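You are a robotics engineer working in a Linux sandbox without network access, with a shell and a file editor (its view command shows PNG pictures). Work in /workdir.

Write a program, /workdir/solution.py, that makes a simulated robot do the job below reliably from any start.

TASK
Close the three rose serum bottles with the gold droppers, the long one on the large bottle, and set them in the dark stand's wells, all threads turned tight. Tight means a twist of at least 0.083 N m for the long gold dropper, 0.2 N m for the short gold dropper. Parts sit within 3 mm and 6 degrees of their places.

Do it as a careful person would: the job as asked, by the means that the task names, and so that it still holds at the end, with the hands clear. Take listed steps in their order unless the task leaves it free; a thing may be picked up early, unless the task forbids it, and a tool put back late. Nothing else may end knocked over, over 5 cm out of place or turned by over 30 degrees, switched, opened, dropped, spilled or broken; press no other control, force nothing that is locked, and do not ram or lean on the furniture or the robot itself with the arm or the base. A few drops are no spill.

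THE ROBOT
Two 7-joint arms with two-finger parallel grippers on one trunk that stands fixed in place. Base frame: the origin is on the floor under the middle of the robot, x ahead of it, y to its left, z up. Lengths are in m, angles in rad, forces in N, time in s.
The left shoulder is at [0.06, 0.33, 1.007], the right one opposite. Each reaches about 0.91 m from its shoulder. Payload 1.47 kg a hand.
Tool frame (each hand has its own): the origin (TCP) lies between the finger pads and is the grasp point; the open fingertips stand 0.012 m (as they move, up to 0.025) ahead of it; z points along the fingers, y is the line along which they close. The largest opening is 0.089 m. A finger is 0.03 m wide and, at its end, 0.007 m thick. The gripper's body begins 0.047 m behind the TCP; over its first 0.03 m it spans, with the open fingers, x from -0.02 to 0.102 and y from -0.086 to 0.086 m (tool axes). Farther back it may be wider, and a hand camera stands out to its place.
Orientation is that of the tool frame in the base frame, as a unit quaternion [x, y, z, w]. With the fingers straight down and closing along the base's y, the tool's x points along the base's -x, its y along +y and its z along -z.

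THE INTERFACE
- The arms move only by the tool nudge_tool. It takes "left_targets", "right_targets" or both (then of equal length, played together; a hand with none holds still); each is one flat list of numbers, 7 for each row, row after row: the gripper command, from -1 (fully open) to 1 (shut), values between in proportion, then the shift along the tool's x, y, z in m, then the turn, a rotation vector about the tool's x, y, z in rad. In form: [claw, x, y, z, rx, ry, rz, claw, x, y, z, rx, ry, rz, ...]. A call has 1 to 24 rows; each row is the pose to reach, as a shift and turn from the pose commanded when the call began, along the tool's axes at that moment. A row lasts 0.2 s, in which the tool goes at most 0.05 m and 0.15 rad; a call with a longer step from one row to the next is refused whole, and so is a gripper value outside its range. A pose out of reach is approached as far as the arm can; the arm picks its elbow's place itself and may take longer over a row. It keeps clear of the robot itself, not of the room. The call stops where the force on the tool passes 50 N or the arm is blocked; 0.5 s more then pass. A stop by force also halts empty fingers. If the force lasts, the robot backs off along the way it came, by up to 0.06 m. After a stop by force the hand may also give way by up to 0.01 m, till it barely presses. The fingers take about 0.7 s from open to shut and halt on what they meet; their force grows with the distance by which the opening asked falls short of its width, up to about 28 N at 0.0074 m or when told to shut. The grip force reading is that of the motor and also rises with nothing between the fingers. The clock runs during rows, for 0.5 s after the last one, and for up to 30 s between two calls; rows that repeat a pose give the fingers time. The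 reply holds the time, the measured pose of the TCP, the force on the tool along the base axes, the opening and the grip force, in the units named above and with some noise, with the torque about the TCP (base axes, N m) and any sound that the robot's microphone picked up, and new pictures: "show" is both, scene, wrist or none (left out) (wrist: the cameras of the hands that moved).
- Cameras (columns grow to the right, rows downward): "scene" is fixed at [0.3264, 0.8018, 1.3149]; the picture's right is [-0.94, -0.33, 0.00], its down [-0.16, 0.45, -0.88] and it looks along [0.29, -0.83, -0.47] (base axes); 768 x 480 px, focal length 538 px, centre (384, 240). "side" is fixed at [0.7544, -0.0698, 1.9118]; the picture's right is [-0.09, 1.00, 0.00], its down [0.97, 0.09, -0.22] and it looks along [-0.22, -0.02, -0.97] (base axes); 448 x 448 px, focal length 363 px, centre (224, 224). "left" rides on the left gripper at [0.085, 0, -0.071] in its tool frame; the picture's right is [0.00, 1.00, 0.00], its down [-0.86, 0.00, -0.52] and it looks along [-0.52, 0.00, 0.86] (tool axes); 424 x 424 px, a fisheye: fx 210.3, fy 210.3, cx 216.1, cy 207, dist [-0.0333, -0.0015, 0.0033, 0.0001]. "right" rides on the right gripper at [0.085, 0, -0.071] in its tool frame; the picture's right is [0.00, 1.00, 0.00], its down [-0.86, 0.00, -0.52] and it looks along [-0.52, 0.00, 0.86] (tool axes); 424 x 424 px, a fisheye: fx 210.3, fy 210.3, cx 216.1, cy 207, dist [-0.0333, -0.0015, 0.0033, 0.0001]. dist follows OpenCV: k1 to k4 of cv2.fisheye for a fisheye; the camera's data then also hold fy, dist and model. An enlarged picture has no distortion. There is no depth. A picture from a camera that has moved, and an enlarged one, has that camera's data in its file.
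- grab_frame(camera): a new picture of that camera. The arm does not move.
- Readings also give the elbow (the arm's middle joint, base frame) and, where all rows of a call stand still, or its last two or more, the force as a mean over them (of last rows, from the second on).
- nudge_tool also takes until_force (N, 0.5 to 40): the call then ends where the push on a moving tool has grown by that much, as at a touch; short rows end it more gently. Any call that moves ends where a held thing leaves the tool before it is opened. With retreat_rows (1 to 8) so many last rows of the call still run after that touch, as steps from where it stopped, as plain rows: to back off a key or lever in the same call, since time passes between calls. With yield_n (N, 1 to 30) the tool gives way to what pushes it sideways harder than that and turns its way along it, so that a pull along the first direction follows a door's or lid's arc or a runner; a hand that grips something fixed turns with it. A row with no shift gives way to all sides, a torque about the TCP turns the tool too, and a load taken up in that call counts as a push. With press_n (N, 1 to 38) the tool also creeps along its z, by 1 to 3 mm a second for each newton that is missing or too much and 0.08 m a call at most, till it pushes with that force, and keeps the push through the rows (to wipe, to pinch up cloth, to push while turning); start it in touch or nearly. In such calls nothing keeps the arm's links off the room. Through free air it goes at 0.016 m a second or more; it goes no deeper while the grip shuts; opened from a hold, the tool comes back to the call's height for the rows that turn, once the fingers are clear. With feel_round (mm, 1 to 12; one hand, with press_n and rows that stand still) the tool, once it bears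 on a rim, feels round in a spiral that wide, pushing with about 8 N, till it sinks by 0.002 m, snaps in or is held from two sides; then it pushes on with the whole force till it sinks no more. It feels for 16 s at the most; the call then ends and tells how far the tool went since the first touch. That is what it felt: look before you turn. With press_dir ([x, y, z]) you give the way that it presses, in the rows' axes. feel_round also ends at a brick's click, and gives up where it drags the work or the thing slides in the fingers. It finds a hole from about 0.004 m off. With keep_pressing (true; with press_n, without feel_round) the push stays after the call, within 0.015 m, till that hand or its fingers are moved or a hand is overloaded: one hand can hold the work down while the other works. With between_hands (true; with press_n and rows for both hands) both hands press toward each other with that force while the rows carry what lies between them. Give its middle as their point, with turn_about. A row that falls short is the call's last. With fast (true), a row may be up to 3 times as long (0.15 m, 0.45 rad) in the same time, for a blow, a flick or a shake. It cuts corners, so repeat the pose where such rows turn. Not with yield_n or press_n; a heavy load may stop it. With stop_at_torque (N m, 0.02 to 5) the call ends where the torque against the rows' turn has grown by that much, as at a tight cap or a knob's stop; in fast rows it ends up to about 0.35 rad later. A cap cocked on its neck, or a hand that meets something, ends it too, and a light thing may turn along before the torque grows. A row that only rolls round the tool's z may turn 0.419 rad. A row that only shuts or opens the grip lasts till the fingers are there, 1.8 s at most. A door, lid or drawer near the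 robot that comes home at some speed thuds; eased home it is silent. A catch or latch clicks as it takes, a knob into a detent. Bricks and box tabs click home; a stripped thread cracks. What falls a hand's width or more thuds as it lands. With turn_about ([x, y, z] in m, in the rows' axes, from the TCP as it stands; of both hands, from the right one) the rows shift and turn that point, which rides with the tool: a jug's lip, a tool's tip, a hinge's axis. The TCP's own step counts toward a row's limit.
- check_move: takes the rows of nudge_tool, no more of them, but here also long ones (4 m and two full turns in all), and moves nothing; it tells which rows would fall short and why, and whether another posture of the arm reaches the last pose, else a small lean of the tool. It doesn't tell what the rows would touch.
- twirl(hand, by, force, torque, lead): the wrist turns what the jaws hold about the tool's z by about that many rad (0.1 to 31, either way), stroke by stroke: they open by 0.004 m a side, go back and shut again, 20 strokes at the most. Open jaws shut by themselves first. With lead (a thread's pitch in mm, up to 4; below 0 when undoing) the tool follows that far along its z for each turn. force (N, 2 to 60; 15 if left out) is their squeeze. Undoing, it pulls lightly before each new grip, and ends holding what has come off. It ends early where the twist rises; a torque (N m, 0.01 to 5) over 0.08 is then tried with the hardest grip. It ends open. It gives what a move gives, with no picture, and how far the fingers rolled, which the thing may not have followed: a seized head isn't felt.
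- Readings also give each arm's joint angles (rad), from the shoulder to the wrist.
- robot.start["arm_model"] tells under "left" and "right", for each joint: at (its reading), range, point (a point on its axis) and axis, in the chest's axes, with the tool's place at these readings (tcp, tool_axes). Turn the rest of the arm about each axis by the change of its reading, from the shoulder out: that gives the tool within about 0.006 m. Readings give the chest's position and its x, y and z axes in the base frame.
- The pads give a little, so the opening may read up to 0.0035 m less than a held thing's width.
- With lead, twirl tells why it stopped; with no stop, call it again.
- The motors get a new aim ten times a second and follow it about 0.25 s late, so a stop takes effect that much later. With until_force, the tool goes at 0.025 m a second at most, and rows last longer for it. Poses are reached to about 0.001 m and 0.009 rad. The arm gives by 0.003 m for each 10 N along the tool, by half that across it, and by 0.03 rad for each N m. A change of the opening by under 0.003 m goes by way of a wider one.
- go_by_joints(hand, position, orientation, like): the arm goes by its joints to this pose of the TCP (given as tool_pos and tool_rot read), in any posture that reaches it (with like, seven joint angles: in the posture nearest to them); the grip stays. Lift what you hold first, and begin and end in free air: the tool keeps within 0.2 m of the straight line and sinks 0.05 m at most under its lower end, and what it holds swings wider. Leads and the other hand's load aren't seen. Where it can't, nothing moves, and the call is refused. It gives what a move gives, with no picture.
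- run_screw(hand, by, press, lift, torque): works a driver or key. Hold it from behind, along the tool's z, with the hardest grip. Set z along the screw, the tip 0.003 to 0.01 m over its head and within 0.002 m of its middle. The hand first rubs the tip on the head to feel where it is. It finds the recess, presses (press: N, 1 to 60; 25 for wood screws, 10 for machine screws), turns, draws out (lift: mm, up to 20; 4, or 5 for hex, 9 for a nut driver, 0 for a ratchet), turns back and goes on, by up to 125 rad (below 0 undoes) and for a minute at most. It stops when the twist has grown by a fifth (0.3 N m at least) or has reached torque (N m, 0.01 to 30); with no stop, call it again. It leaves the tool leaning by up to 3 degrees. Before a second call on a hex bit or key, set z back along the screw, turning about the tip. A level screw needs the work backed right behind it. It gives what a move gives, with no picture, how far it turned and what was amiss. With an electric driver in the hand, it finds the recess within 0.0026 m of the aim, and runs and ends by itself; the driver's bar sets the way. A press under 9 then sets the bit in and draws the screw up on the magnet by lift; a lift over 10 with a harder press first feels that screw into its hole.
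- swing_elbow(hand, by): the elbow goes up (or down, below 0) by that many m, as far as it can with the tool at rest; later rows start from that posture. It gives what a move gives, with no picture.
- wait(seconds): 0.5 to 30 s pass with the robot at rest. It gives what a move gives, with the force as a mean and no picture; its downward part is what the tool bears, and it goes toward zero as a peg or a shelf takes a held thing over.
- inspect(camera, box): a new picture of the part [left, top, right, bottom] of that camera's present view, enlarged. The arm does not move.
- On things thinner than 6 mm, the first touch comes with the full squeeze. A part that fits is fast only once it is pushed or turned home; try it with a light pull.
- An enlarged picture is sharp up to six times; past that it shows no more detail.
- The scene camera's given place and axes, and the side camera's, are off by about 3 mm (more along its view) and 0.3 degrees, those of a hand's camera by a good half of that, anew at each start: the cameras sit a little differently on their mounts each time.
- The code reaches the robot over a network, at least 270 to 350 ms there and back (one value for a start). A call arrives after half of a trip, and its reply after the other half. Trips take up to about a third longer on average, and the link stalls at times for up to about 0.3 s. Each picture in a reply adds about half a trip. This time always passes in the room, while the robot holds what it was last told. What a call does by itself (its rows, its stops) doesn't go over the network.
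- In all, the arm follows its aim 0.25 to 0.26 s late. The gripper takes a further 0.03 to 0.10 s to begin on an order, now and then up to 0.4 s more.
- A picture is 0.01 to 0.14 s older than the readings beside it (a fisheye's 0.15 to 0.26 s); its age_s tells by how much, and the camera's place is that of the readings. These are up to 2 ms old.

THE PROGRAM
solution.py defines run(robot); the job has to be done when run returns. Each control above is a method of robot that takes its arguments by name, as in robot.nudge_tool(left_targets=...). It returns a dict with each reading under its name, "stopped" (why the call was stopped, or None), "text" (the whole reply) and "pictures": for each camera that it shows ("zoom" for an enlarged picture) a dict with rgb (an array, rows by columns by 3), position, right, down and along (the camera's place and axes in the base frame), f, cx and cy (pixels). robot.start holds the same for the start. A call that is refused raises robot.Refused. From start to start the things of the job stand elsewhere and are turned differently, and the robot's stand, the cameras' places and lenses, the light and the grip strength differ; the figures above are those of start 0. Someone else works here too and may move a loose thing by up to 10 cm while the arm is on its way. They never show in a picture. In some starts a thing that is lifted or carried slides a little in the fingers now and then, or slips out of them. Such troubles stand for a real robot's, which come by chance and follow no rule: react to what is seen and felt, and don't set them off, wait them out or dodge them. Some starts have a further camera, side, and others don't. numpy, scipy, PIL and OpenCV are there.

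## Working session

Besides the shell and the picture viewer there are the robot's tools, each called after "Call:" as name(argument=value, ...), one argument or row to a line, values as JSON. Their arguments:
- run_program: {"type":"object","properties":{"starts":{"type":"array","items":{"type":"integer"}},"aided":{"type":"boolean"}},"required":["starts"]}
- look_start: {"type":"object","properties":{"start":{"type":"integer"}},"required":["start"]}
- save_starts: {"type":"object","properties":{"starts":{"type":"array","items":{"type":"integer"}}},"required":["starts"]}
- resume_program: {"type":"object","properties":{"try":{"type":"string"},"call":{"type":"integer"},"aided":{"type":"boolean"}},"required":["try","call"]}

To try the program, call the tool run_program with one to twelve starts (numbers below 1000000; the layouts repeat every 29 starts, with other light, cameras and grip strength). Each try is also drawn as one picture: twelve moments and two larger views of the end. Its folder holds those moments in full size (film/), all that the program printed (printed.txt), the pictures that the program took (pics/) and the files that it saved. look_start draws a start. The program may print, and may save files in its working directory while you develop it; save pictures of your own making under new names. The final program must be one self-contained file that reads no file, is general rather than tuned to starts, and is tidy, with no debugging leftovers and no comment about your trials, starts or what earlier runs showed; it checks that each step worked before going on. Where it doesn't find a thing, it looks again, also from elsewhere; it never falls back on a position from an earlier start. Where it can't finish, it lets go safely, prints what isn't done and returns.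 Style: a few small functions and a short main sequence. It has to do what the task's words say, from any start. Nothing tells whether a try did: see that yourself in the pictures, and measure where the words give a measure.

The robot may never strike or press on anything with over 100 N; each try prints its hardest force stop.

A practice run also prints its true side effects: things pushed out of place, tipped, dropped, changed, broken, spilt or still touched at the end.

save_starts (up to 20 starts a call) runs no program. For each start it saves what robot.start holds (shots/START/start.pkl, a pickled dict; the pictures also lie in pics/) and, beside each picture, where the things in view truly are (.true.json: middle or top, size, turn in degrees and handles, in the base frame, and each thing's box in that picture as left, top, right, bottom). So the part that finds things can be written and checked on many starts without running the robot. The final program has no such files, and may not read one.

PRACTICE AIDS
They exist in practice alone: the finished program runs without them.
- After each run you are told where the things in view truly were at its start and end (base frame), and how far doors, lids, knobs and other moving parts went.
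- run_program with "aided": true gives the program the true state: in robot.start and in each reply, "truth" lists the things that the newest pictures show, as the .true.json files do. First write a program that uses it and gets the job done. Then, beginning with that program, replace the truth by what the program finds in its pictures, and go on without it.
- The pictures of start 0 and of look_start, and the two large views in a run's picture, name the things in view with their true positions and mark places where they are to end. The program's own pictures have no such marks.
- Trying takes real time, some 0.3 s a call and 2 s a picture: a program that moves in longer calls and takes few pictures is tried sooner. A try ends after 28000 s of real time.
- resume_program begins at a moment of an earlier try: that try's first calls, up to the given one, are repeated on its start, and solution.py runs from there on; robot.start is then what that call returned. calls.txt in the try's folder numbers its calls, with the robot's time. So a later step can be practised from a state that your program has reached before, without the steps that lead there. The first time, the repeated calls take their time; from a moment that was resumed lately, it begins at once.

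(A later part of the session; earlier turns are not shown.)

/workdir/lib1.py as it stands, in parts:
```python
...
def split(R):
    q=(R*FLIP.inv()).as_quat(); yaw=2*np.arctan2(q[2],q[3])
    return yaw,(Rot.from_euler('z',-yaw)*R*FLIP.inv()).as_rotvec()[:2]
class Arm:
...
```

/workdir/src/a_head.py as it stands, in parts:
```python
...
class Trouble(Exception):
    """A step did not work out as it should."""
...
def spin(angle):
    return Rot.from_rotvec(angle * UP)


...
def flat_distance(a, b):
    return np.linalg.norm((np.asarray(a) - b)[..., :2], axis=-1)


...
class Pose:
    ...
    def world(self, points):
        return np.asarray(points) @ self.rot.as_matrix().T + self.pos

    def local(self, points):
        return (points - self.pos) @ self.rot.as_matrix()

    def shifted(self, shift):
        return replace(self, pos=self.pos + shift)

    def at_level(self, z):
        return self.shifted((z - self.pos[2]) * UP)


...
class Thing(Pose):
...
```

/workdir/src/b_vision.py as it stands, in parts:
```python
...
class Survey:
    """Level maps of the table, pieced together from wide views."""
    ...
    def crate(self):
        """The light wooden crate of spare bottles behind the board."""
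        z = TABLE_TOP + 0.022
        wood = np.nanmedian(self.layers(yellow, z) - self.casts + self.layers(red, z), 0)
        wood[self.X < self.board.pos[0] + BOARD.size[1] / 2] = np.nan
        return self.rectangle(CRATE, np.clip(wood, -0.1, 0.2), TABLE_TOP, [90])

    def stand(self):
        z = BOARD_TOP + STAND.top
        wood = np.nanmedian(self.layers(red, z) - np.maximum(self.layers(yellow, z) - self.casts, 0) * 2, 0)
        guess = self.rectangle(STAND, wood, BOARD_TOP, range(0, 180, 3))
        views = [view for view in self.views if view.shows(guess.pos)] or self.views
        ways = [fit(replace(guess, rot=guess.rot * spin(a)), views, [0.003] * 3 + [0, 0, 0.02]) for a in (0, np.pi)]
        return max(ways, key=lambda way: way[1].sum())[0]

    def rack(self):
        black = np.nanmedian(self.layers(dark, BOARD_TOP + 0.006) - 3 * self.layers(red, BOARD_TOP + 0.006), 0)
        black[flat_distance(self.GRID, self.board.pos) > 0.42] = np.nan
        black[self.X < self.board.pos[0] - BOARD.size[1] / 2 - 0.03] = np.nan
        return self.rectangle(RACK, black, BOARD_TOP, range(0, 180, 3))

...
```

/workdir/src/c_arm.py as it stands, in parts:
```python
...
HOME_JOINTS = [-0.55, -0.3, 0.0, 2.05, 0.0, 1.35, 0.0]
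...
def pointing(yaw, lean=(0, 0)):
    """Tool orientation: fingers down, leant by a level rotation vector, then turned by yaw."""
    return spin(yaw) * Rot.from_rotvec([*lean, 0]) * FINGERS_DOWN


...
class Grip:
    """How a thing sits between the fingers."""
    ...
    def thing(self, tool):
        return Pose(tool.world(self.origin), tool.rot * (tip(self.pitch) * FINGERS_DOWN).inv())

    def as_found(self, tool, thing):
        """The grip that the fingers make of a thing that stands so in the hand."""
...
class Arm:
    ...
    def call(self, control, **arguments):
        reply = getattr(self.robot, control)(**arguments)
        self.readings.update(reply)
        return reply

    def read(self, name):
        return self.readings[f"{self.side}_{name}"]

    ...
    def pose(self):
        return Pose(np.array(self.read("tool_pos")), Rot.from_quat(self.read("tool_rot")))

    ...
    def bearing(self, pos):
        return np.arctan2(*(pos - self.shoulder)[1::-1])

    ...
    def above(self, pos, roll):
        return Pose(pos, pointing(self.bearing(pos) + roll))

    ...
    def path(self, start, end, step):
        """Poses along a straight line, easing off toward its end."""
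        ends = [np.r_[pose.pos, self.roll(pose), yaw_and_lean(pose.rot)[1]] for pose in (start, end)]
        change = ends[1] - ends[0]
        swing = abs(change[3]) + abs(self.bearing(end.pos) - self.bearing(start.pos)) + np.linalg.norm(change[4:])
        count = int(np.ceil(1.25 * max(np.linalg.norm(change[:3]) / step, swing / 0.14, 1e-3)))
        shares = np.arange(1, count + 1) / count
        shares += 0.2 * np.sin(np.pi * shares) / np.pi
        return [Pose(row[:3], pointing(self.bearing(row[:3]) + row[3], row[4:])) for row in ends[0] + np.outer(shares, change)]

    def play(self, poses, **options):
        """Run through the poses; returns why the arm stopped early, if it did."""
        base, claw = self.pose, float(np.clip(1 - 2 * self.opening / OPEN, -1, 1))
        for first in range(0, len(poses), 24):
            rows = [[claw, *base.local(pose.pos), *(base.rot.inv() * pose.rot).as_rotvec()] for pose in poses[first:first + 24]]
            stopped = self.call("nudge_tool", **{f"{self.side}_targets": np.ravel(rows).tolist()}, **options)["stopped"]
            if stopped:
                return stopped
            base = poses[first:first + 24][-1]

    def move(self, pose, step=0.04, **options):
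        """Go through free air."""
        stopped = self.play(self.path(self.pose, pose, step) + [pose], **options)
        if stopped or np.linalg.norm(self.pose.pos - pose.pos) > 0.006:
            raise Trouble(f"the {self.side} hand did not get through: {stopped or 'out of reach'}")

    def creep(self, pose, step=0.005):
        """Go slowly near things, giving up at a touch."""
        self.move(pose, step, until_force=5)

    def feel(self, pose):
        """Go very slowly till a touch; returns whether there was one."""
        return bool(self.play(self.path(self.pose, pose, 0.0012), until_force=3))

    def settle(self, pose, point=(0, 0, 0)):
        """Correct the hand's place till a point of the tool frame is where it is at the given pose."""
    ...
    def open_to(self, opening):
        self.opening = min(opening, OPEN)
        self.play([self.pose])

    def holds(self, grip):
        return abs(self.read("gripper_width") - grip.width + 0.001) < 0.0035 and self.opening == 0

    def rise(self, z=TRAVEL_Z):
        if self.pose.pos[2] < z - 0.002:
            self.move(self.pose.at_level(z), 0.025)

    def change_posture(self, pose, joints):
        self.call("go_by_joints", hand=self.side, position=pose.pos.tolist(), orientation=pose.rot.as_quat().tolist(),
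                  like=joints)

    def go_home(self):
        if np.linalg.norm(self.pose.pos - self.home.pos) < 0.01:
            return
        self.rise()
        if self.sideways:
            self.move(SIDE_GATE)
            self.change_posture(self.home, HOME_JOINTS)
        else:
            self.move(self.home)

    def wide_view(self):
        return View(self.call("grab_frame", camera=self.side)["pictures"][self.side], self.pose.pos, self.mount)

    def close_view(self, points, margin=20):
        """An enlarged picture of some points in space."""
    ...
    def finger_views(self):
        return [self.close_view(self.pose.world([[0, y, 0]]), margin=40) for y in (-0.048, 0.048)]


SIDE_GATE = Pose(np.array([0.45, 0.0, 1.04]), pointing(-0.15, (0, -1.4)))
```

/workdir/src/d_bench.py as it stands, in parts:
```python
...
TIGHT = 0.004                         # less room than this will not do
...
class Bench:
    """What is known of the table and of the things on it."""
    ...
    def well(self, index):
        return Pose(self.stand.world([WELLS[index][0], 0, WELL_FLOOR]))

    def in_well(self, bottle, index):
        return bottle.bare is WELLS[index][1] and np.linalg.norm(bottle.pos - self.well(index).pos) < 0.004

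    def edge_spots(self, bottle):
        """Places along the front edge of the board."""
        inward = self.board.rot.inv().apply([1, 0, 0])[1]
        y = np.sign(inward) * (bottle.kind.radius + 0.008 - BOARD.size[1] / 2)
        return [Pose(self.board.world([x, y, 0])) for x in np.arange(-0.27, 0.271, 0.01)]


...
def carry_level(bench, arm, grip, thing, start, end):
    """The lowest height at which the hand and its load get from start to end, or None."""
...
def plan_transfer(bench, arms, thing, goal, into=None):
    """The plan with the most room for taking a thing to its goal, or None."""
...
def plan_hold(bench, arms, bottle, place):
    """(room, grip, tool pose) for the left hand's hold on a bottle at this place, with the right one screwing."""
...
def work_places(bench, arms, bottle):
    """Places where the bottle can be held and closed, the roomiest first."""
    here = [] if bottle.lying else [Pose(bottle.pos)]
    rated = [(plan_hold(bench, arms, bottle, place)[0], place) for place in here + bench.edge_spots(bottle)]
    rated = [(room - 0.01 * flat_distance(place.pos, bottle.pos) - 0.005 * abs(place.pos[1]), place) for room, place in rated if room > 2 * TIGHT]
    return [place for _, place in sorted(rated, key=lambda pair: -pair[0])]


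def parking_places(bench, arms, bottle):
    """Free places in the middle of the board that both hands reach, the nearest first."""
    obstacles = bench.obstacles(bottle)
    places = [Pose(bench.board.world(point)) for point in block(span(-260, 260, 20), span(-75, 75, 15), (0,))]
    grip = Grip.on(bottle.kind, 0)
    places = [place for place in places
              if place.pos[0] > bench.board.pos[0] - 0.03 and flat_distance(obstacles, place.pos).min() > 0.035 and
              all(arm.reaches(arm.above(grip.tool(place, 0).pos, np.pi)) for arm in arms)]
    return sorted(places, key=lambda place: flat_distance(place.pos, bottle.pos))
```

```bash
cd /workdir && df -h . | tail -1; ls runs/006_start0/pics | head -5; python - <<'E'
s=open('src/d_bench.py').read()
s=s.replace("place.pos[0] > bench.board.pos[0] - 0.03 and","place.pos[0] > bench.board.pos[0] - 0.01 and")
open('src/d_bench.py','w').write(s)
E
cat > src/e_job.py <<'E'


# ---------------------------------------------------------------- finding things

SURVEY_STOPS = [(0.60, 0.40, 0.0), (0.60, 0.24, 0.0), (0.60, 0.08, 0.4), (0.55, 0.08, -2.5), (0.55, 0.32, -2.5)]


def take_turn(arms, arm):
    """Send the other arm out of the way, unless it is holding a bottle."""
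    for other in arms:
        if other is not arm and not other.sideways:
            other.go_home()
    return arm


def nearest_arm(arms, thing):
    return take_turn(arms, min(arms, key=lambda arm: flat_distance(arm.shoulder, thing.pos)))


def calibrate(arm):
    """Find where the hand's camera really sits."""
    views = []
    for roll in (0.5 * np.pi, 1.5 * np.pi):
        arm.move(arm.above(np.array([0.55, 0.34 * arm.sign, 0.98]), roll))
        views += arm.finger_views()
    arm.mount = arm.mount + mount_error(views, arm.read("gripper_width"))


def wide_views(arms):
    views = []
    for arm in arms:
        take_turn(arms, arm).opening = OPEN
        arm.rise()
        for x, y, roll in SURVEY_STOPS:
            arm.move(arm.above(np.array([x, y * arm.sign, 1.05]), np.pi + roll * arm.sign))
            views.append(arm.wide_view())
    return views


def close_views(arm, thing, roll=None):
    """Two enlarged pictures of a thing from different sides, the last with the hand at the given roll."""
    if roll is None:
        roll = np.pi + np.sign(np.pi - arm.roll(arm.pose) + 1e-6) * np.pi / 4
    points = thing.world(np.vstack(thing.kind.parts))
    views = []
    arm.rise()
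    for roll in (roll + np.sign(np.pi - roll + 1e-6) * np.pi / 2, roll):
        pos = np.r_[points.mean(0)[:2], TRAVEL_Z]
        while flat_distance(pos, arm.shoulder) > 0.675:
            pos -= 0.005 * spin(arm.bearing(pos)).apply([1, 0, 0])
        arm.move(arm.above(pos, roll))
        views.append(arm.close_view(points))
    return views


def refit(thing, views):
    """Correct a thing's place from close views, or raise Trouble if it is not there."""
    turns = [0.05] * 3 if thing.lying else [0, 0, 0.02 * (thing.kind is STAND)]
    found, scores = fit(thing, views, [0.004, 0.004, 0.003] + turns)
    if scores.min() < GOOD_FIT:
        raise Trouble(f"the {thing.kind.name} is not where it was")
    if thing.kind is STAND:
        thing.pos, thing.rot = found.pos, found.rot
    else:
        thing.put(found.pos, found.axis)


def measure(arm, thing, roll=None):
    refit(thing, close_views(arm, thing, roll))


def look_round(arms, bench):
    survey = Survey(wide_views(arms), bench and bench.board)
    bench = bench or Bench(survey)
    bench.stand, bench.rack = survey.stand(), survey.rack()
    find_parts(arms, bench, survey)
    return bench


# ---------------------------------------------------------------- handling

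def reach_for(arm, grip, tool):
    """Come down with open fingers round a thing."""
    arm.opening = grip.opening
    arm.move(tool.at_level(max(TRAVEL_Z, tool.pos[2] + 0.04)))
    arm.creep(tool)
    arm.settle(tool)


def seize(arm, grip, thing):
    arm.open_to(0)
    if not arm.holds(grip):
        raise Trouble(f"the {arm.side} hand missed the {thing.kind.name}")


def check_grip(arm, grip, thing):
    """The grip as a picture shows it; the load may have slid."""
    if not arm.holds(grip):
        raise Trouble(f"the {thing.kind.name} slipped out of the fingers")
    tool = arm.pose
    held = grip.thing(tool)
    held = replace(thing, pos=held.pos, rot=held.rot)
    view = arm.close_view(held.world(np.vstack(thing.kind.parts)))
    fit(held, [view], [0.002, 0, 0.003, 0, 0.04, 0], tool.rot)
    return grip


def lower(arm, grip, thing, goal, turn, rim):
    """Lower the load, past a rim this far above its goal, till it rests there."""
    tool = grip.tool(goal, turn)
    for height in sorted({thing.kind.bottom, 0.0}):
        over = tool.shifted((rim + 0.004 - height) * UP)
        arm.creep(over)
        arm.settle(over, over.local(grip.thing(over).at(height)))
    touched = arm.feel(arm.pose.shifted(-(rim + 0.011) * UP))
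    if not touched or arm.pose.pos[2] > tool.pos[2] + 0.004:
        raise Trouble(f"the {thing.kind.name} did not go home")


def transfer(bench, arms, choice, thing, goal, rim=0.0, into=None):
    """Take a thing to its goal with one of the arms of the choice."""
    plan = plan_transfer(bench, choice, thing, goal, into)
    if plan:
        arm = take_turn(arms, plan.arm)
        measure(arm, thing, arm.roll(plan.pick))
        plan = plan_transfer(bench, [arm], thing, goal, into)
    if not plan:
        raise Trouble(f"there is no room to move the {thing.kind.name}")
    reach_for(arm, plan.grip, plan.pick)
    seize(arm, plan.grip, thing)
    grip = plan.grip.as_found(arm.pose, thing)
    end = grip.tool(goal, plan.turn)
    level = carry_level(bench, arm, plan.grip, thing, plan.pick, plan.grip.tool(goal, plan.turn))
    arm.creep(arm.pose.at_level(level))
    arm.move(end.at_level(level), 0.025)
    grip = check_grip(arm, grip, thing)
    lower(arm, grip, thing, goal, plan.turn, rim)
    thing.put(grip.thing(arm.pose).pos)
    arm.open_to(grip.opening)
    arm.rise()
    return arm


def hold(bench, arms, bottle):
    """Take the bottle from the side with the left hand."""
    room, grip, tool = plan_hold(bench, arms, bottle, bottle)
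    if room < TIGHT:
        raise Trouble(f"there is no room to hold the {bottle.kind.name}")
    left = arms[0]
    for arm in arms:
        arm.go_home()
    left.change_posture(SIDE_GATE, SIDE_JOINTS)
    left.opening = grip.opening + 0.008
    before = tool.shifted(-0.06 * tool.axis * [1, 1, 0])
    left.move(before.at_level(TRAVEL_Z))
    left.creep(before)
    left.creep(tool)
    left.settle(tool)
    seize(left, grip, bottle)


def let_go(arms):
    """Open both hands and draw them back."""
    for arm in arms[::-1]:
        if arm.opening == 0:
            arm.open_to(arm.read("gripper_width") + 0.02)
        if arm.sideways and arm.pose.pos[2] < 0.9:
            arm.move(arm.pose.shifted(-0.06 * arm.pose.axis * [1, 1, 0]), 0.015)
        arm.go_home()


def screw_tight(arm, bottle):
    """Turn the dropper that sits on a held bottle till it is tight."""
    dropper = Thing(bottle.at(bottle.kind.seat + 0.004), kind=DROPPER_FOR[bottle.bare])
    measure(arm, dropper, np.pi)
    grip = Grip.on(dropper.kind, 0)
    reach_for(arm, grip, grip.tool(Pose(np.r_[bottle.pos[:2], dropper.pos[2]]), arm.bearing(bottle.pos) + np.pi))
    for _ in range(4):
        reply = arm.call("twirl", hand=arm.side, by=2 * np.pi, force=20, lead=THREAD_PITCH, torque=dropper.kind.twist)
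        if "rose to the torque" in reply["text"]:
            break
    else:
        raise Trouble(f"the {dropper.kind.name} does not get tight")
    dropper.pos = bottle.at(bottle.kind.seat)
    measure(arm, dropper)
    if dropper.pos[2] - bottle.pos[2] > bottle.kind.seat + 0.004:
        raise Trouble(f"the {dropper.kind.name} is stuck above its seat")
    bottle.tight = True


# ---------------------------------------------------------------- the job

def bring_to_edge(bench, arms):
    """Get a bottle that is still to be closed to a place where it can be held, and return it."""
    waiting = sorted((bottle for bottle in bench.bottles if not bottle.tight), key=lambda bottle: bottle.kind.radius)
    for _ in range(3):
        for bottle in waiting:
            for place in work_places(bench, arms, bottle)[:6]:
                if flat_distance(place.pos, bottle.pos) < 1e-6:
                    return bottle
                if plan_transfer(bench, arms, bottle, place):
                    measure(transfer(bench, arms, arms, bottle, place), bottle)
                    return bottle
        clear_the_edge(bench, arms)
    raise Trouble("there is no room to hold a bottle")


def clear_the_edge(bench, arms):
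    """Move one bottle away from the front of the board."""
    in_front = [bottle for bottle in bench.bottles if bottle.pos[0] < bench.board.pos[0] - 0.02]
    for bottle in sorted(in_front, key=lambda bottle: abs(bottle.pos[1] - 0.05)):
        for place in parking_places(bench, arms, bottle)[:12]:
            if plan_transfer(bench, arms, bottle, place):
                return measure(transfer(bench, arms, arms, bottle, place), bottle)


def close_next(bench, arms):
    right = arms[1]
    bottle = bring_to_edge(bench, arms)
    hold(bench, arms, bottle)
    measure(right, bottle)
    if bottle.kind in CAPPED:
        dropper = next(dropper for dropper in bench.droppers if dropper.kind is DROPPER_FOR[bottle.kind])
        transfer(bench, arms, [right], dropper, Pose(bottle.at(bottle.kind.top - 0.008)), 0.008, bottle)
        bench.droppers.remove(dropper)
        bottle.kind = CAPPED[bottle.kind]
    screw_tight(right, bottle)
    let_go(arms)


def fill_next_well(bench, arms):
    measure(nearest_arm(arms, bench.stand), bench.stand)
    loose = [bottle for bottle in bench.bottles if not any(bench.in_well(bottle, i) for i in range(len(WELLS)))]
    for index in bench.empty_wells():
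        for bottle in loose:
            if bottle.bare is WELLS[index][1] and plan_transfer(bench, arms, bottle, bench.well(index)):
                measure(transfer(bench, arms, arms, bottle, bench.well(index), STAND.top - WELL_FLOOR), bottle)
                return
    raise Trouble("no bottle can be brought to its well")


def run(robot):
    warnings.simplefilter("ignore", RuntimeWarning)
    readings = dict(robot.start)
    arms = [Arm(robot, side, readings) for side in ("left", "right")]
    for arm in arms:
        arm.change_posture(arm.home, HOME_JOINTS)
    for arm in arms:
        calibrate(take_turn(arms, arm))
    bench = None
    for _ in range(1):
        try:
            bench = look_round(arms, bench)
            while not all(bottle.tight for bottle in bench.bottles):
                close_next(bench, arms)
            for _ in range(3):
                fill_next_well(bench, arms)
            return
        except (Trouble, robot.Refused) as trouble:
            print("Trouble:", trouble)
        finally:
            let_go(arms)
E
python - <<'E'
s=open('/workdir/src/d_bench.py').read()
s=s.replace('''    def edge_spots(self''','''    def empty_wells(self):
        return [i for i in range(len(WELLS)) if not any(self.in_well(bottle, i) for bottle in self.bottles)]

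    def edge_spots(self''')
open('/workdir/src/d_bench.py','w').write(s)
E
cat > devtail.py <<'E'


# ================================================================ development tracing
import pickle as _pk, time as _tm, traceback as _tb, builtins as _bi
np.set_printoptions(precision=4, suppress=True, linewidth=200)
_S = dict(n=0, truth={}, seen={}, k=0, log=None, time=0)
def _log(*a):
    _bi.print(*a, file=_S['log'], flush=True)
def print(*a):
    _bi.print(f"[{_S['n']}]", *a); _log('PRINT', *a)
_NAMES = ('small rose', 'large rose', 'short gold', 'long gold', 'dark wood', 'pipette h')
def _true_pose(t):
    c = np.array(t['centre']); return c
def _note_truth(o):
    T = o.get('truth')
    if T is None: return
    T = T['things'] if isinstance(T, dict) else T
    _S['now'] = [t for t in T if t['name'].startswith(_NAMES)]
    _S['all'] = T
    for t in _S['now']:
        _S['seen'][(t['name'], tuple(t['centre']))] = t
class _Proxy:
    def __init__(s, r): s.r = r; s.start = r.start; s.Refused = r.Refused; s.last = dict(r.start); _note_truth(r.start)
    def __getattr__(s, name):
        def f(**k):
            try: o = getattr(s.r, name)(**k)
            except Exception as e:
                _log('REFUSED', name, str(e)[:300]); raise
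            _S['n'] += 1; s.last.update(o); _S['last'] = s.last
            if o.get('pictures'): _note_truth(o)
            h = k.get('hand') or k.get('camera') or ('left' if 'left_targets' in k else 'right')
            if name in ('inspect', 'grab_frame'):
                _log(_S['n'], name, h); return o
            g = lambda x: o.get(h + '_' + x, s.last.get(h + '_' + x))
            rows = len(k.get(h + '_targets', [])) // 7
            ex = [l for l in o['text'].split('\n') if not l.startswith(('left', 'right', 'chest', 'time_s'))]
            _log(_S['n'], f"t={o.get('time_s')}", name[:6], h[0], rows, {a: b for a, b in k.items() if a in ('until_force', 'by', 'torque', 'press_n')} or '', 'p', g('tool_pos'), 'F', g('contact_force'),
                 'T', g('wrist_torque'), 'w', g('gripper_width'), 'q', np.round(g('joint angles'), 1).tolist(), ex or '')
            return o
        return f
def _pack(v):
    lens = dict(v.lens); lens['rgb'] = cv2.imencode('.png', lens['rgb'])[1]
    return lens, v.tcp, v.tool.inv().apply(v.eye - v.tcp)
def _dump(name, obj):
    _S['k'] += 1; fn = f"d{_S['n']:03d}_{_S['k']:03d}_{name}.pkl"; _pk.dump(obj, open(fn, 'wb')); return fn
def _kname(k): return next(n for n, v in dict(SMALL=SMALL, LARGE=LARGE, SHORT=SHORT, LONG=LONG, STAND=STAND, RACK=RACK, CSMALL=CAPPED[SMALL], CLARGE=CAPPED[LARGE]).items() if v is k)
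def _vs_truth(th):
    key = {'small bottle': 'small rose', 'large bottle': 'large rose', 'short dropper': 'short gold', 'long dropper': 'long gold', 'stand': 'dark wood'}[th.kind.name]
    mid = {'small rose': .029, 'large rose': .056, 'short gold': -.010, 'long gold': -.036, 'dark wood': .01}[key]
    c = th.at(mid); T = [t for t in _S.get('now', []) if t['name'].startswith(key)]
    if not T: return ''
    t = min(T, key=lambda t: np.linalg.norm(c - t['centre']))
    return f"err {np.round((c - t['centre']) * 1000, 1)} true {t['centre']} tilt {t['tilt']} yaw {t['yaw']}"
_fit = fit
def fit(thing, views, spread, *a, **k):
    found, sc = _fit(thing, views, spread, *a, **k)
    if views[0].lens.get('model') != 'fisheye':
        fn = _dump('fit', dict(kind=_kname(thing.kind), pos=thing.pos, rot=thing.rot, views=[_pack(v) for v in views], spread=spread, found=(found.pos, found.rot), scores=sc, truth=_S.get('now')))
        _log('   FIT', _kname(thing.kind), found.pos, 'moved', np.round((found.pos - thing.pos) * 1000, 1), 'tilt %.1f' % np.degrees(found.tilt), 'sc', sc.round(2), _vs_truth(found), fn[:8])
    return found, sc
_wide = wide_views
def wide_views(*a, **k):
    _S['seen'] = {}; v = _wide(*a, **k); _dump('wide', dict(views=[_pack(x) for x in v], truth=list(_S['seen'].values()))); return v
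_me = mount_error
def mount_error(views, o):
    e = _me(views, o); _dump('mount', dict(views=[_pack(x) for x in views], o=o)); _log('   MOUNT', e * 1000); return e
def _traced(name):
    f = globals()[name]
    def g(*a, **k):
        d = [f"{x.kind.name}@{x.pos}" if isinstance(x, Thing) else f"->{x.pos}" for x in a if isinstance(x, Pose)]
        _log('>>', name, *d, f'cpu {_tm.process_time():.0f}')
        try: return f(*a, **k)
        except Trouble as e:
            _log('!!', name, e); raise
    globals()[name] = g
for _n in ('look_round', 'transfer', 'hold', 'screw_tight', 'let_go', 'lower', 'clear_the_edge', 'close_next', 'fill_next_well'): _traced(_n)
_run = run
def run(robot):
    _S['log'] = open('log.txt', 'w')
    try: _run(_Proxy(robot))
    except Exception:
        _log(_tb.format_exc()); _bi.print(_tb.format_exc()[-900:])
    _log('END cpu', _tm.process_time())
E
cat > aidtail.py <<'E'
def find_parts(arms, bench, survey):
    _log('SURVEY board', bench.board.pos, 'edge', bench.edge, 'crate', bench.crate.pos, 'rack', bench.rack.pos, 'stand', bench.stand.pos)
    bench.droppers = [Thing(bench.rack.world([x, 0, RACK.top]), kind=SHORT if x else LONG) for x in RACK_SLOTS]
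    bench.bottles = []
    for t in _S['seen'].values():
        if 'rose' in t['name']:
            th = Thing(np.r_[t['centre'][:2], t['foot_top_z'][0]], kind=SMALL if 'small' in t['name'] else LARGE)
            if t['tilt']:
                a = tip(np.radians(t['tilt'])).apply(UP); th.put(np.array(t['centre']) - .029 * a, a)
            bench.bottles.append(th)
E
cat > build.sh <<'E'
#!/bin/bash
cd /workdir
case $1 in
 aid) cat src/[a-z]_*.py devtail.py aidtail.py > solution.py;;
 dev) cat src/[a-z]_*.py devtail.py > solution.py;;
 final) cat src/[a-z]_*.py > solution.py;;
esac
python -c "import ast;ast.parse(open('solution.py').read())" && wc -l solution.py
E
chmod +x build.sh; ./build.sh aid; python -c "
import solution"
```

```text
/dev/vda        252G  2.0G   80G   3% /
000_left.json
000_left.png
000_right.json
000_right.png
000_scene.json
1109 solution.py
```

Call:
run_program(
  starts=[1,4],
  aided=true,
)

```text
start 1: the program ran to its end; ended at 128 s after 45 calls; force stops 0; side effects: none; picture: runs/007_start1/film.png
truly, at the start (base frame, m): dark wooden stand middle [0.653, 0.086, 0.773], turned -42.0 degrees; large rose serum bottle middle [0.664, 0.322, 0.819], turned -57.0 degrees; small rose serum bottle middle [0.531, -0.025, 0.792], turned 133.0 degrees; small rose serum bottle middle [0.609, -0.035, 0.792], turned 13.0 degrees; long gold dropper middle [0.661, -0.139, 0.831], turned -87.0 degrees; short gold dropper middle [0.659, -0.091, 0.857], turned -87.0 degrees; short gold dropper middle [0.664, -0.187, 0.857], turned -87.0 degrees; dropper teat middle [0.659, -0.089, 0.896], slid to -0.0 (shut 0.0, open 0.002); cream work board middle [0.615, 0.059, 0.759], turned -87.0 degrees; dropper teat middle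 [0.661, -0.137, 0.898], slid to -0.0 (shut 0.0, open 0.002); dropper teat middle [0.664, -0.185, 0.896], slid to -0.0 (shut 0.0, open 0.002); pipette holder middle [0.661, -0.139, 0.815], turned -87.0 degrees; empty spare bottle middle [0.784, 0.221, 0.79], turned -50.0 degrees; small funnel middle [0.79, 0.055, 0.78], turned -90.0 degrees; empty spare bottle middle [0.784, 0.262, 0.79], turned -90.0 degrees
truly, at the end (base frame, m): dark wooden stand middle [0.653, 0.086, 0.773], turned -42.0 degrees; large rose serum bottle middle [0.664, 0.322, 0.819], turned -57.0 degrees; small rose serum bottle middle [0.531, -0.025, 0.792], turned 133.0 degrees; small rose serum bottle middle [0.609, -0.035, 0.792], turned 13.0 degrees; long gold dropper middle [0.661, -0.139, 0.831], turned -87.0 degrees; short gold dropper middle [0.659, -0.091, 0.857], turned -87.0 degrees; short gold dropper middle [0.664, -0.187, 0.857], turned -87.0 degrees
truly, parts that move: dropper teat slides from 0 (shut) to 2 (open) mm: -0 at the start, -0 to -0 on the way, -0 at the end; kitchen scale tare button slides from 0 (shut) to 2 (open) mm: -0 at the start, -0 to -0 on the way, -0 at the end
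[44] Trouble: row 1 steps farther than a row can; nothing moved

start 4: the program ran to its end; ended at 125 s after 45 calls; force stops 0; side effects: none; picture: runs/007_start4/film.png
truly, at the start (base frame, m): dark wooden stand middle [0.584, -0.036, 0.773], turned 73.0 degrees; large rose serum bottle middle [0.497, 0.032, 0.819], turned -94.0 degrees; small rose serum bottle middle [0.639, 0.162, 0.792], turned 120.0 degrees; small rose serum bottle middle [0.61, 0.248, 0.792], turned 65.0 degrees; long gold dropper middle [0.593, -0.22, 0.831], turned -93.0 degrees; short gold dropper middle [0.595, -0.172, 0.857], turned -93.0 degrees; short gold dropper middle [0.591, -0.268, 0.857], turned -93.0 degrees; cream work board middle [0.567, -0.019, 0.759], turned -93.0 degrees; dropper teat middle [0.595, -0.17, 0.896], slid to -0.0 (shut 0.0, open 0.002); dropper teat middle [0.595, -0.174, 0.896], slid to -0.0 (shut 0.0, open 0.002); dropper teat middle [0.593, -0.218, 0.898], slid to -0.0 (shut 0.0, open 0.002); dropper teat middle [0.593, -0.222, 0.898], slid to -0.0 (shut 0.0, open 0.002); empty spare bottle middle [0.734, 0.221, 0.79], turned -50.0 degrees; small funnel middle [0.74, 0.055, 0.78], turned -90.0 degrees; empty spare bottle middle [0.734, 0.262, 0.79], turned -90.0 degrees; empty spare bottle middle [0.776, 0.179, 0.79], turned 70.0 degrees
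truly, at the end (base frame, m): dark wooden stand middle [0.584, -0.036, 0.773], turned 73.0 degrees; large rose serum bottle middle [0.497, 0.032, 0.819], turned -94.0 degrees; small rose serum bottle middle [0.639, 0.162, 0.792], turned 120.0 degrees; small rose serum bottle middle [0.61, 0.248, 0.792], turned 65.0 degrees; long gold dropper middle [0.593, -0.22, 0.831], turned -93.0 degrees; short gold dropper middle [0.595, -0.172, 0.857], turned -93.0 degrees; short gold dropper middle [0.591, -0.268, 0.857], turned -93.0 degrees; dropper teat middle [0.591, -0.27, 0.896], slid to -0.0 (shut 0.0, open 0.002); dropper teat middle [0.593, -0.222, 0.898], slid to -0.0 (shut 0.0, open 0.002)
truly, parts that move: dropper teat slides from 0 (shut) to 2 (open) mm: -0 at the start, -0 to -0 on the way, -0 at the end; kitchen scale tare button slides from 0 (shut) to 2 (open) mm: -0 at the start, -0 to -0 on the way, -0 at the end; heat knob turns from 0 (shut) to 180 (open) degrees: 0 at the start, 0 to 0 on the way, 0 at the end
[44] Trouble: row 1 steps farther than a row can; nothing moved
```

```bash
cd /workdir && wc -l src/*; cut -c1-230 runs/007_start1/log.txt
```

```text
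  175 src/a_head.py
  233 src/b_vision.py
  205 src/c_arm.py
  141 src/d_bench.py
  262 src/e_job.py
 1016 total
1 t=3.9 go_by_ l 0  p [0.3594, 0.5199, 1.08] F [0.1, -0.2, 1.3] T [0.02, 0.02, 0.02] w 0.089 q [-0.5, -0.4, -0.0, 2.1, -0.0, 1.4, 0.0] 
2 t=7.6 go_by_ r 0  p [0.36, -0.5202, 1.0799] F [0.3, 0.7, 0.8] T [-0.04, -0.04, 0.03] w 0.0888 q [-0.5, -0.4, -0.0, 2.1, -0.0, 1.4, 0.0] 
3 t=12.5 nudge_ l 20  p [0.5511, 0.3397, 0.981] F [0.1, -0.6, -0.6] T [0.01, 0.02, 0.04] w 0.089 q [-0.1, 0.1, 0.1, 1.9, -0.0, 1.2, -1.6] 
4 inspect left
5 inspect left
6 t=19.1 nudge_ l 24  p [0.5497, 0.3407, 0.9799] F [-0.7, 0.1, 0.4] T [0.01, -0.02, 0.01] w 0.089 q [-0.0, 0.1, -0.0, 1.9, 0.0, 1.1, 1.1] 
7 t=21.2 nudge_ l 6  p [0.5491, 0.3404, 0.9801] F [0.5, -0.7, -0.3] T [0.02, 0.03, 0.02] w 0.089 q [-0.0, 0.1, -0.0, 1.9, -0.0, 1.1, 1.6] 
8 inspect left
9 inspect left
   MOUNT [-1.1082  0.9694  2.4087]
10 t=28.1 nudge_ l 20  p [0.3588, 0.5204, 1.0783] F [0.3, 0.8, -0.3] T [-0.01, -0.01, -0.01] w 0.089 q [-0.2, -0.4, -0.3, 2.1, -0.1, 1.4, 0.1] 
11 t=33.0 nudge_ r 20  p [0.5513, -0.3398, 0.9797] F [0.4, 0.3, 0.7] T [-0.03, -0.02, 0.01] w 0.0888 q [-0.4, 0.1, 0.4, 1.9, -0.0, 1.1, 1.6] 
12 inspect right
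13 inspect right
14 t=39.6 nudge_ r 24  p [0.5501, -0.3414, 0.9808] F [-0.4, -0.1, -0.9] T [-0.02, -0.01, 0.05] w 0.0888 q [-0.4, 0.1, 0.4, 1.9, -0.0, 1.1, -1.1] 
15 t=41.6 nudge_ r 6  p [0.5492, -0.3406, 0.9817] F [-0.7, 0.3, 0.0] T [0.01, 0.02, 0.04] w 0.0888 q [-0.4, 0.1, 0.4, 1.9, -0.0, 1.2, -1.6] 
16 inspect right
17 inspect right
   MOUNT [-1.3881  0.3478  1.123 ]
>> look_round cpu 3
18 t=48.4 nudge_ r 20  p [0.3579, -0.5189, 1.0795] F [1.0, -0.2, -0.1] T [-0.02, -0.01, -0.03] w 0.0888 q [-0.9, -0.4, 0.3, 2.1, 0.1, 1.4, -0.1] 
19 t=51.2 nudge_ l 10  p [0.6011, 0.3991, 1.0498] F [-0.4, 0.3, -0.8] T [-0.01, 0.0, -0.04] w 0.089 q [0.0, 0.2, -0.2, 1.5, 0.0, 1.4, -0.0] 
20 grab_frame left
21 t=53.8 nudge_ l 6  p [0.6002, 0.2395, 1.0514] F [0.1, 0.0, 0.7] T [0.01, -0.01, 0.02] w 0.089 q [0.2, 0.2, -0.0, 1.5, 0.0, 1.4, 0.0] 
22 grab_frame left
23 t=56.6 nudge_ l 7  p [0.5997, 0.0814, 1.0497] F [-0.1, -0.2, 0.2] T [0.0, 0.01, 0.02] w 0.089 q [0.4, 0.4, 0.1, 1.2, -0.0, 1.5, 0.4] 
24 grab_frame left
25 t=62.7 nudge_ l 24  p [0.5536, 0.0802, 1.0508] F [0.2, 0.1, 0.3] T [-0.03, 0.0, -0.01] w 0.089 q [0.1, 0.3, 0.4, 1.5, -0.1, 1.4, -2.2] 
26 t=64.4 nudge_ l 4  p [0.5498, 0.0798, 1.0508] F [0.2, 0.1, -0.7] T [0.0, 0.03, 0.0] w 0.089 q [0.1, 0.3, 0.4, 1.5, -0.1, 1.4, -2.4] 
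27 grab_frame left
28 t=67.5 nudge_ l 9  p [0.5499, 0.3199, 1.0506] F [-0.3, 0.1, -0.2] T [0.01, 0.03, 0.03] w 0.089 q [-0.2, 0.0, 0.2, 1.8, -0.0, 1.4, -2.5] 
29 grab_frame left
30 t=73.7 nudge_ l 24  p [0.3818, 0.496, 1.0756] F [-0.5, 0.0, -0.5] T [0.02, -0.01, 0.02] w 0.089 q [-0.6, -0.4, 0.1, 2.1, 0.0, 1.4, -0.3] 
31 t=75.5 nudge_ l 5  p [0.3587, 0.5192, 1.0795] F [0.6, -0.3, -0.1] T [0.0, -0.05, 0.01] w 0.089 q [-0.7, -0.4, 0.1, 2.1, 0.0, 1.4, -0.0] 
32 t=78.4 nudge_ r 10  p [0.6015, -0.3994, 1.047] F [0.4, 0.0, 0.6] T [0.0, 0.01, -0.01] w 0.0888 q [-0.7, 0.3, 0.7, 1.5, -0.2, 1.4, 0.1] 
33 grab_frame right
34 t=80.9 nudge_ r 6  p [0.5998, -0.2421, 1.0541] F [0.1, 0.0, -0.8] T [0.04, 0.0, 0.02] w 0.0888 q [-0.5, 0.3, 0.7, 1.5, -0.2, 1.4, 0.1] 
35 grab_frame right
36 t=83.9 nudge_ r 8  p [0.5997, -0.0796, 1.0496] F [0.1, 0.2, 0.2] T [0.0, -0.02, 0.0] w 0.0888 q [-0.1, 0.5, 0.8, 1.2, -0.4, 1.5, 0.6] 
37 grab_frame right
38 t=90.1 nudge_ r 24  p [0.5538, -0.0801, 1.0486] F [0.1, 0.9, 0.2] T [-0.02, -0.01, -0.01] w 0.0888 q [-0.5, 0.6, 1.3, 1.4, -0.6, 1.5, -1.9] 
39 t=91.7 nudge_ r 4  p [0.5497, -0.0797, 1.0481] F [-0.6, 0.2, -0.3] T [0.05, -0.03, 0.01] w 0.0888 q [-0.5, 0.6, 1.4, 1.5, -0.6, 1.5, -2.1] 
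40 grab_frame right
41 t=94.9 nudge_ r 9  p [0.5499, -0.3207, 1.0508] F [-0.5, 0.2, -0.3] T [0.02, 0.02, 0.02] w 0.0888 q [-1.3, 0.5, 1.6, 1.7, -0.5, 1.5, -2.1] 
42 grab_frame right
SURVEY board [0.616 0.058 0.763] edge 0.48000000000000015 crate [0.804 0.202 0.755] rack [ 0.662 -0.138  0.763] stand [0.6535 0.0863 0.762 ]
>> close_next cpu 19
>> transfer small bottle@[ 0.531 -0.025  0.763] ->[ 0.5408 -0.0261  0.763 ] cpu 25
43 t=125.4 nudge_ r 24  p [0.3821, -0.4969, 1.0766] F [-0.6, -0.1, 0.6] T [0.01, -0.01, -0.03] w 0.0888 q [-2.6, 0.6, 2.4, 2.1, -0.4, 1.5, 0.1] 
44 t=127.2 nudge_ r 5  p [0.3602, -0.5195, 1.0809] F [-0.1, 0.7, 0.9] T [0.0, 0.01, 0.01] w 0.0888 q [-2.7, 0.6, 2.4, 2.1, -0.4, 1.5, 0.4] 
REFUSED nudge_tool row 1 steps farther than a row can; nothing moved
PRINT Trouble: row 1 steps farther than a row can; nothing moved
>> let_go cpu 28
END cpu 27.964622593
```

```bash
cd /workdir && python - <<'E'
s=open('src/c_arm.py').read()
a=s.index("        change = ends[1] - ends[0]"); b=s.index("    def play(")
s=s[:a]+'''        change, distance = ends[1] - ends[0], np.linalg.norm(end.pos - start.pos)
        nearest = min(flat_distance(pos, self.shoulder) for pos in np.linspace(start.pos, end.pos, 5))
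        swing = abs(change[3]) + flat_distance(end.pos, start.pos) / nearest + np.linalg.norm(change[4:])
        count = int(np.ceil(1.2 * max(distance / step, swing / 0.145, 1e-3)))
        shares = np.arange(1, count + 1) / count
        rows = ends[0] + np.outer(shares + 0.2 * np.sin(np.pi * shares) / np.pi, change)
        return [Pose(row[:3], pointing(self.bearing(row[:3]) + row[3], row[4:])) for row in rows]

'''+s[b:]
s=s.replace('''        if self.sideways:
            self.move(SIDE_GATE)
            self.change_posture(self.home, HOME_JOINTS)
        else:
            self.move(self.home)
''','''        self.move(SIDE_GATE if self.sideways else self.home)
        if np.abs(np.subtract(self.read("joint angles"), HOME_JOINTS)).max() > 0.4:
            self.change_posture(self.home, HOME_JOINTS)
''')
open('src/c_arm.py','w').write(s)
s=open('devtail.py').read()
s=s.replace(".tolist(), ex or '')",".tolist(), 'ez', g('elbow')[2], ex or '')")
open('devtail.py','w').write(s)
E
./build.sh aid
```

```text
1108 solution.py
```

Call:
run_program(
  starts=[1,4],
  aided=true,
)

```text
start 1: the program ran to its end; ended at 285 s after 114 calls; force stops 0; side effects: none; picture: runs/008_start1/film.png
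truly, at the start (base frame, m): dark wooden stand middle [0.653, 0.086, 0.773], turned -42.0 degrees; large rose serum bottle middle [0.664, 0.322, 0.819], turned -57.0 degrees; small rose serum bottle middle [0.531, -0.025, 0.792], turned 133.0 degrees; small rose serum bottle middle [0.609, -0.035, 0.792], turned 13.0 degrees; long gold dropper middle [0.661, -0.139, 0.831], turned -87.0 degrees; short gold dropper middle [0.659, -0.091, 0.857], turned -87.0 degrees; short gold dropper middle [0.664, -0.187, 0.857], turned -87.0 degrees; dropper teat middle [0.659, -0.089, 0.896], slid to -0.0 (shut 0.0, open 0.002); cream work board middle [0.615, 0.059, 0.759], turned -87.0 degrees; dropper teat middle [0.661, -0.137, 0.898], slid to -0.0 (shut 0.0, open 0.002); dropper teat middle [0.664, -0.185, 0.896], slid to -0.0 (shut 0.0, open 0.002); pipette holder middle [0.661, -0.139, 0.815], turned -87.0 degrees; empty spare bottle middle [0.784, 0.221, 0.79], turned -50.0 degrees; small funnel middle [0.79, 0.055, 0.78], turned -90.0 degrees; empty spare bottle middle [0.784, 0.262, 0.79], turned -90.0 degrees
truly, at the end (base frame, m): dark wooden stand middle [0.653, 0.085, 0.773], turned -42.0 degrees; large rose serum bottle middle [0.664, 0.322, 0.819], turned -57.0 degrees; small rose serum bottle middle [0.541, -0.023, 0.792], turned 135.0 degrees; small rose serum bottle middle [0.609, -0.035, 0.792], turned 13.0 degrees; long gold dropper middle [0.661, -0.139, 0.831], turned -87.0 degrees; short gold dropper middle [0.659, -0.091, 0.857], turned -87.0 degrees; short gold dropper middle [0.541, -0.023, 0.803], turned -131.0 degrees
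truly, parts that move: dropper teat slides from 0 (shut) to 2 (open) mm: -0 at the start, -0 to -0 on the way, -0 at the end; kitchen scale tare button slides from 0 (shut) to 2 (open) mm: -0 at the start, -0 to -0 on the way, -0 at the end
[108] Trouble: the short dropper is not where it was

start 4: the program ran to its end; ended at 285 s after 113 calls; force stops 0; side effects: none; picture: runs/008_start4/film.png
truly, at the start (base frame, m): dark wooden stand middle [0.584, -0.036, 0.773], turned 73.0 degrees; large rose serum bottle middle [0.497, 0.032, 0.819], turned -94.0 degrees; small rose serum bottle middle [0.639, 0.162, 0.792], turned 120.0 degrees; small rose serum bottle middle [0.61, 0.248, 0.792], turned 65.0 degrees; long gold dropper middle [0.593, -0.22, 0.831], turned -93.0 degrees; short gold dropper middle [0.595, -0.172, 0.857], turned -93.0 degrees; short gold dropper middle [0.591, -0.268, 0.857], turned -93.0 degrees; cream work board middle [0.567, -0.019, 0.759], turned -93.0 degrees; dropper teat middle [0.595, -0.17, 0.896], slid to -0.0 (shut 0.0, open 0.002); dropper teat middle [0.595, -0.174, 0.896], slid to -0.0 (shut 0.0, open 0.002); dropper teat middle [0.593, -0.218, 0.898], slid to -0.0 (shut 0.0, open 0.002); dropper teat middle [0.593, -0.222, 0.898], slid to -0.0 (shut 0.0, open 0.002); empty spare bottle middle [0.734, 0.221, 0.79], turned -50.0 degrees; small funnel middle [0.74, 0.055, 0.78], turned -90.0 degrees; empty spare bottle middle [0.734, 0.262, 0.79], turned -90.0 degrees; empty spare bottle middle [0.776, 0.179, 0.79], turned 70.0 degrees
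truly, at the end (base frame, m): dark wooden stand middle [0.585, -0.036, 0.773], turned 73.0 degrees; large rose serum bottle middle [0.497, 0.032, 0.819], turned -94.0 degrees; small rose serum bottle middle [0.496, 0.124, 0.792], turned 105.0 degrees; small rose serum bottle middle [0.61, 0.248, 0.792], turned 65.0 degrees; long gold dropper middle [0.593, -0.22, 0.831], turned -93.0 degrees; short gold dropper middle [0.595, -0.172, 0.857], turned -93.0 degrees; short gold dropper middle [0.496, 0.125, 0.81], turned -109.0 degrees; dropper teat middle [0.593, -0.222, 0.898], slid to -0.0 (shut 0.0, open 0.002)
truly, parts that move: dropper teat slides from 0 (shut) to 2 (open) mm: -0 at the start, -0 to -0 on the way, -0 at the end; kitchen scale tare button slides from 0 (shut) to 2 (open) mm: -0 at the start, -0 to -0 on the way, -0 at the end; heat knob turns from 0 (shut) to 180 (open) degrees: 0 at the start, 0 to 0 on the way, 0 at the end
[105] Trouble: the short dropper did not go home
```

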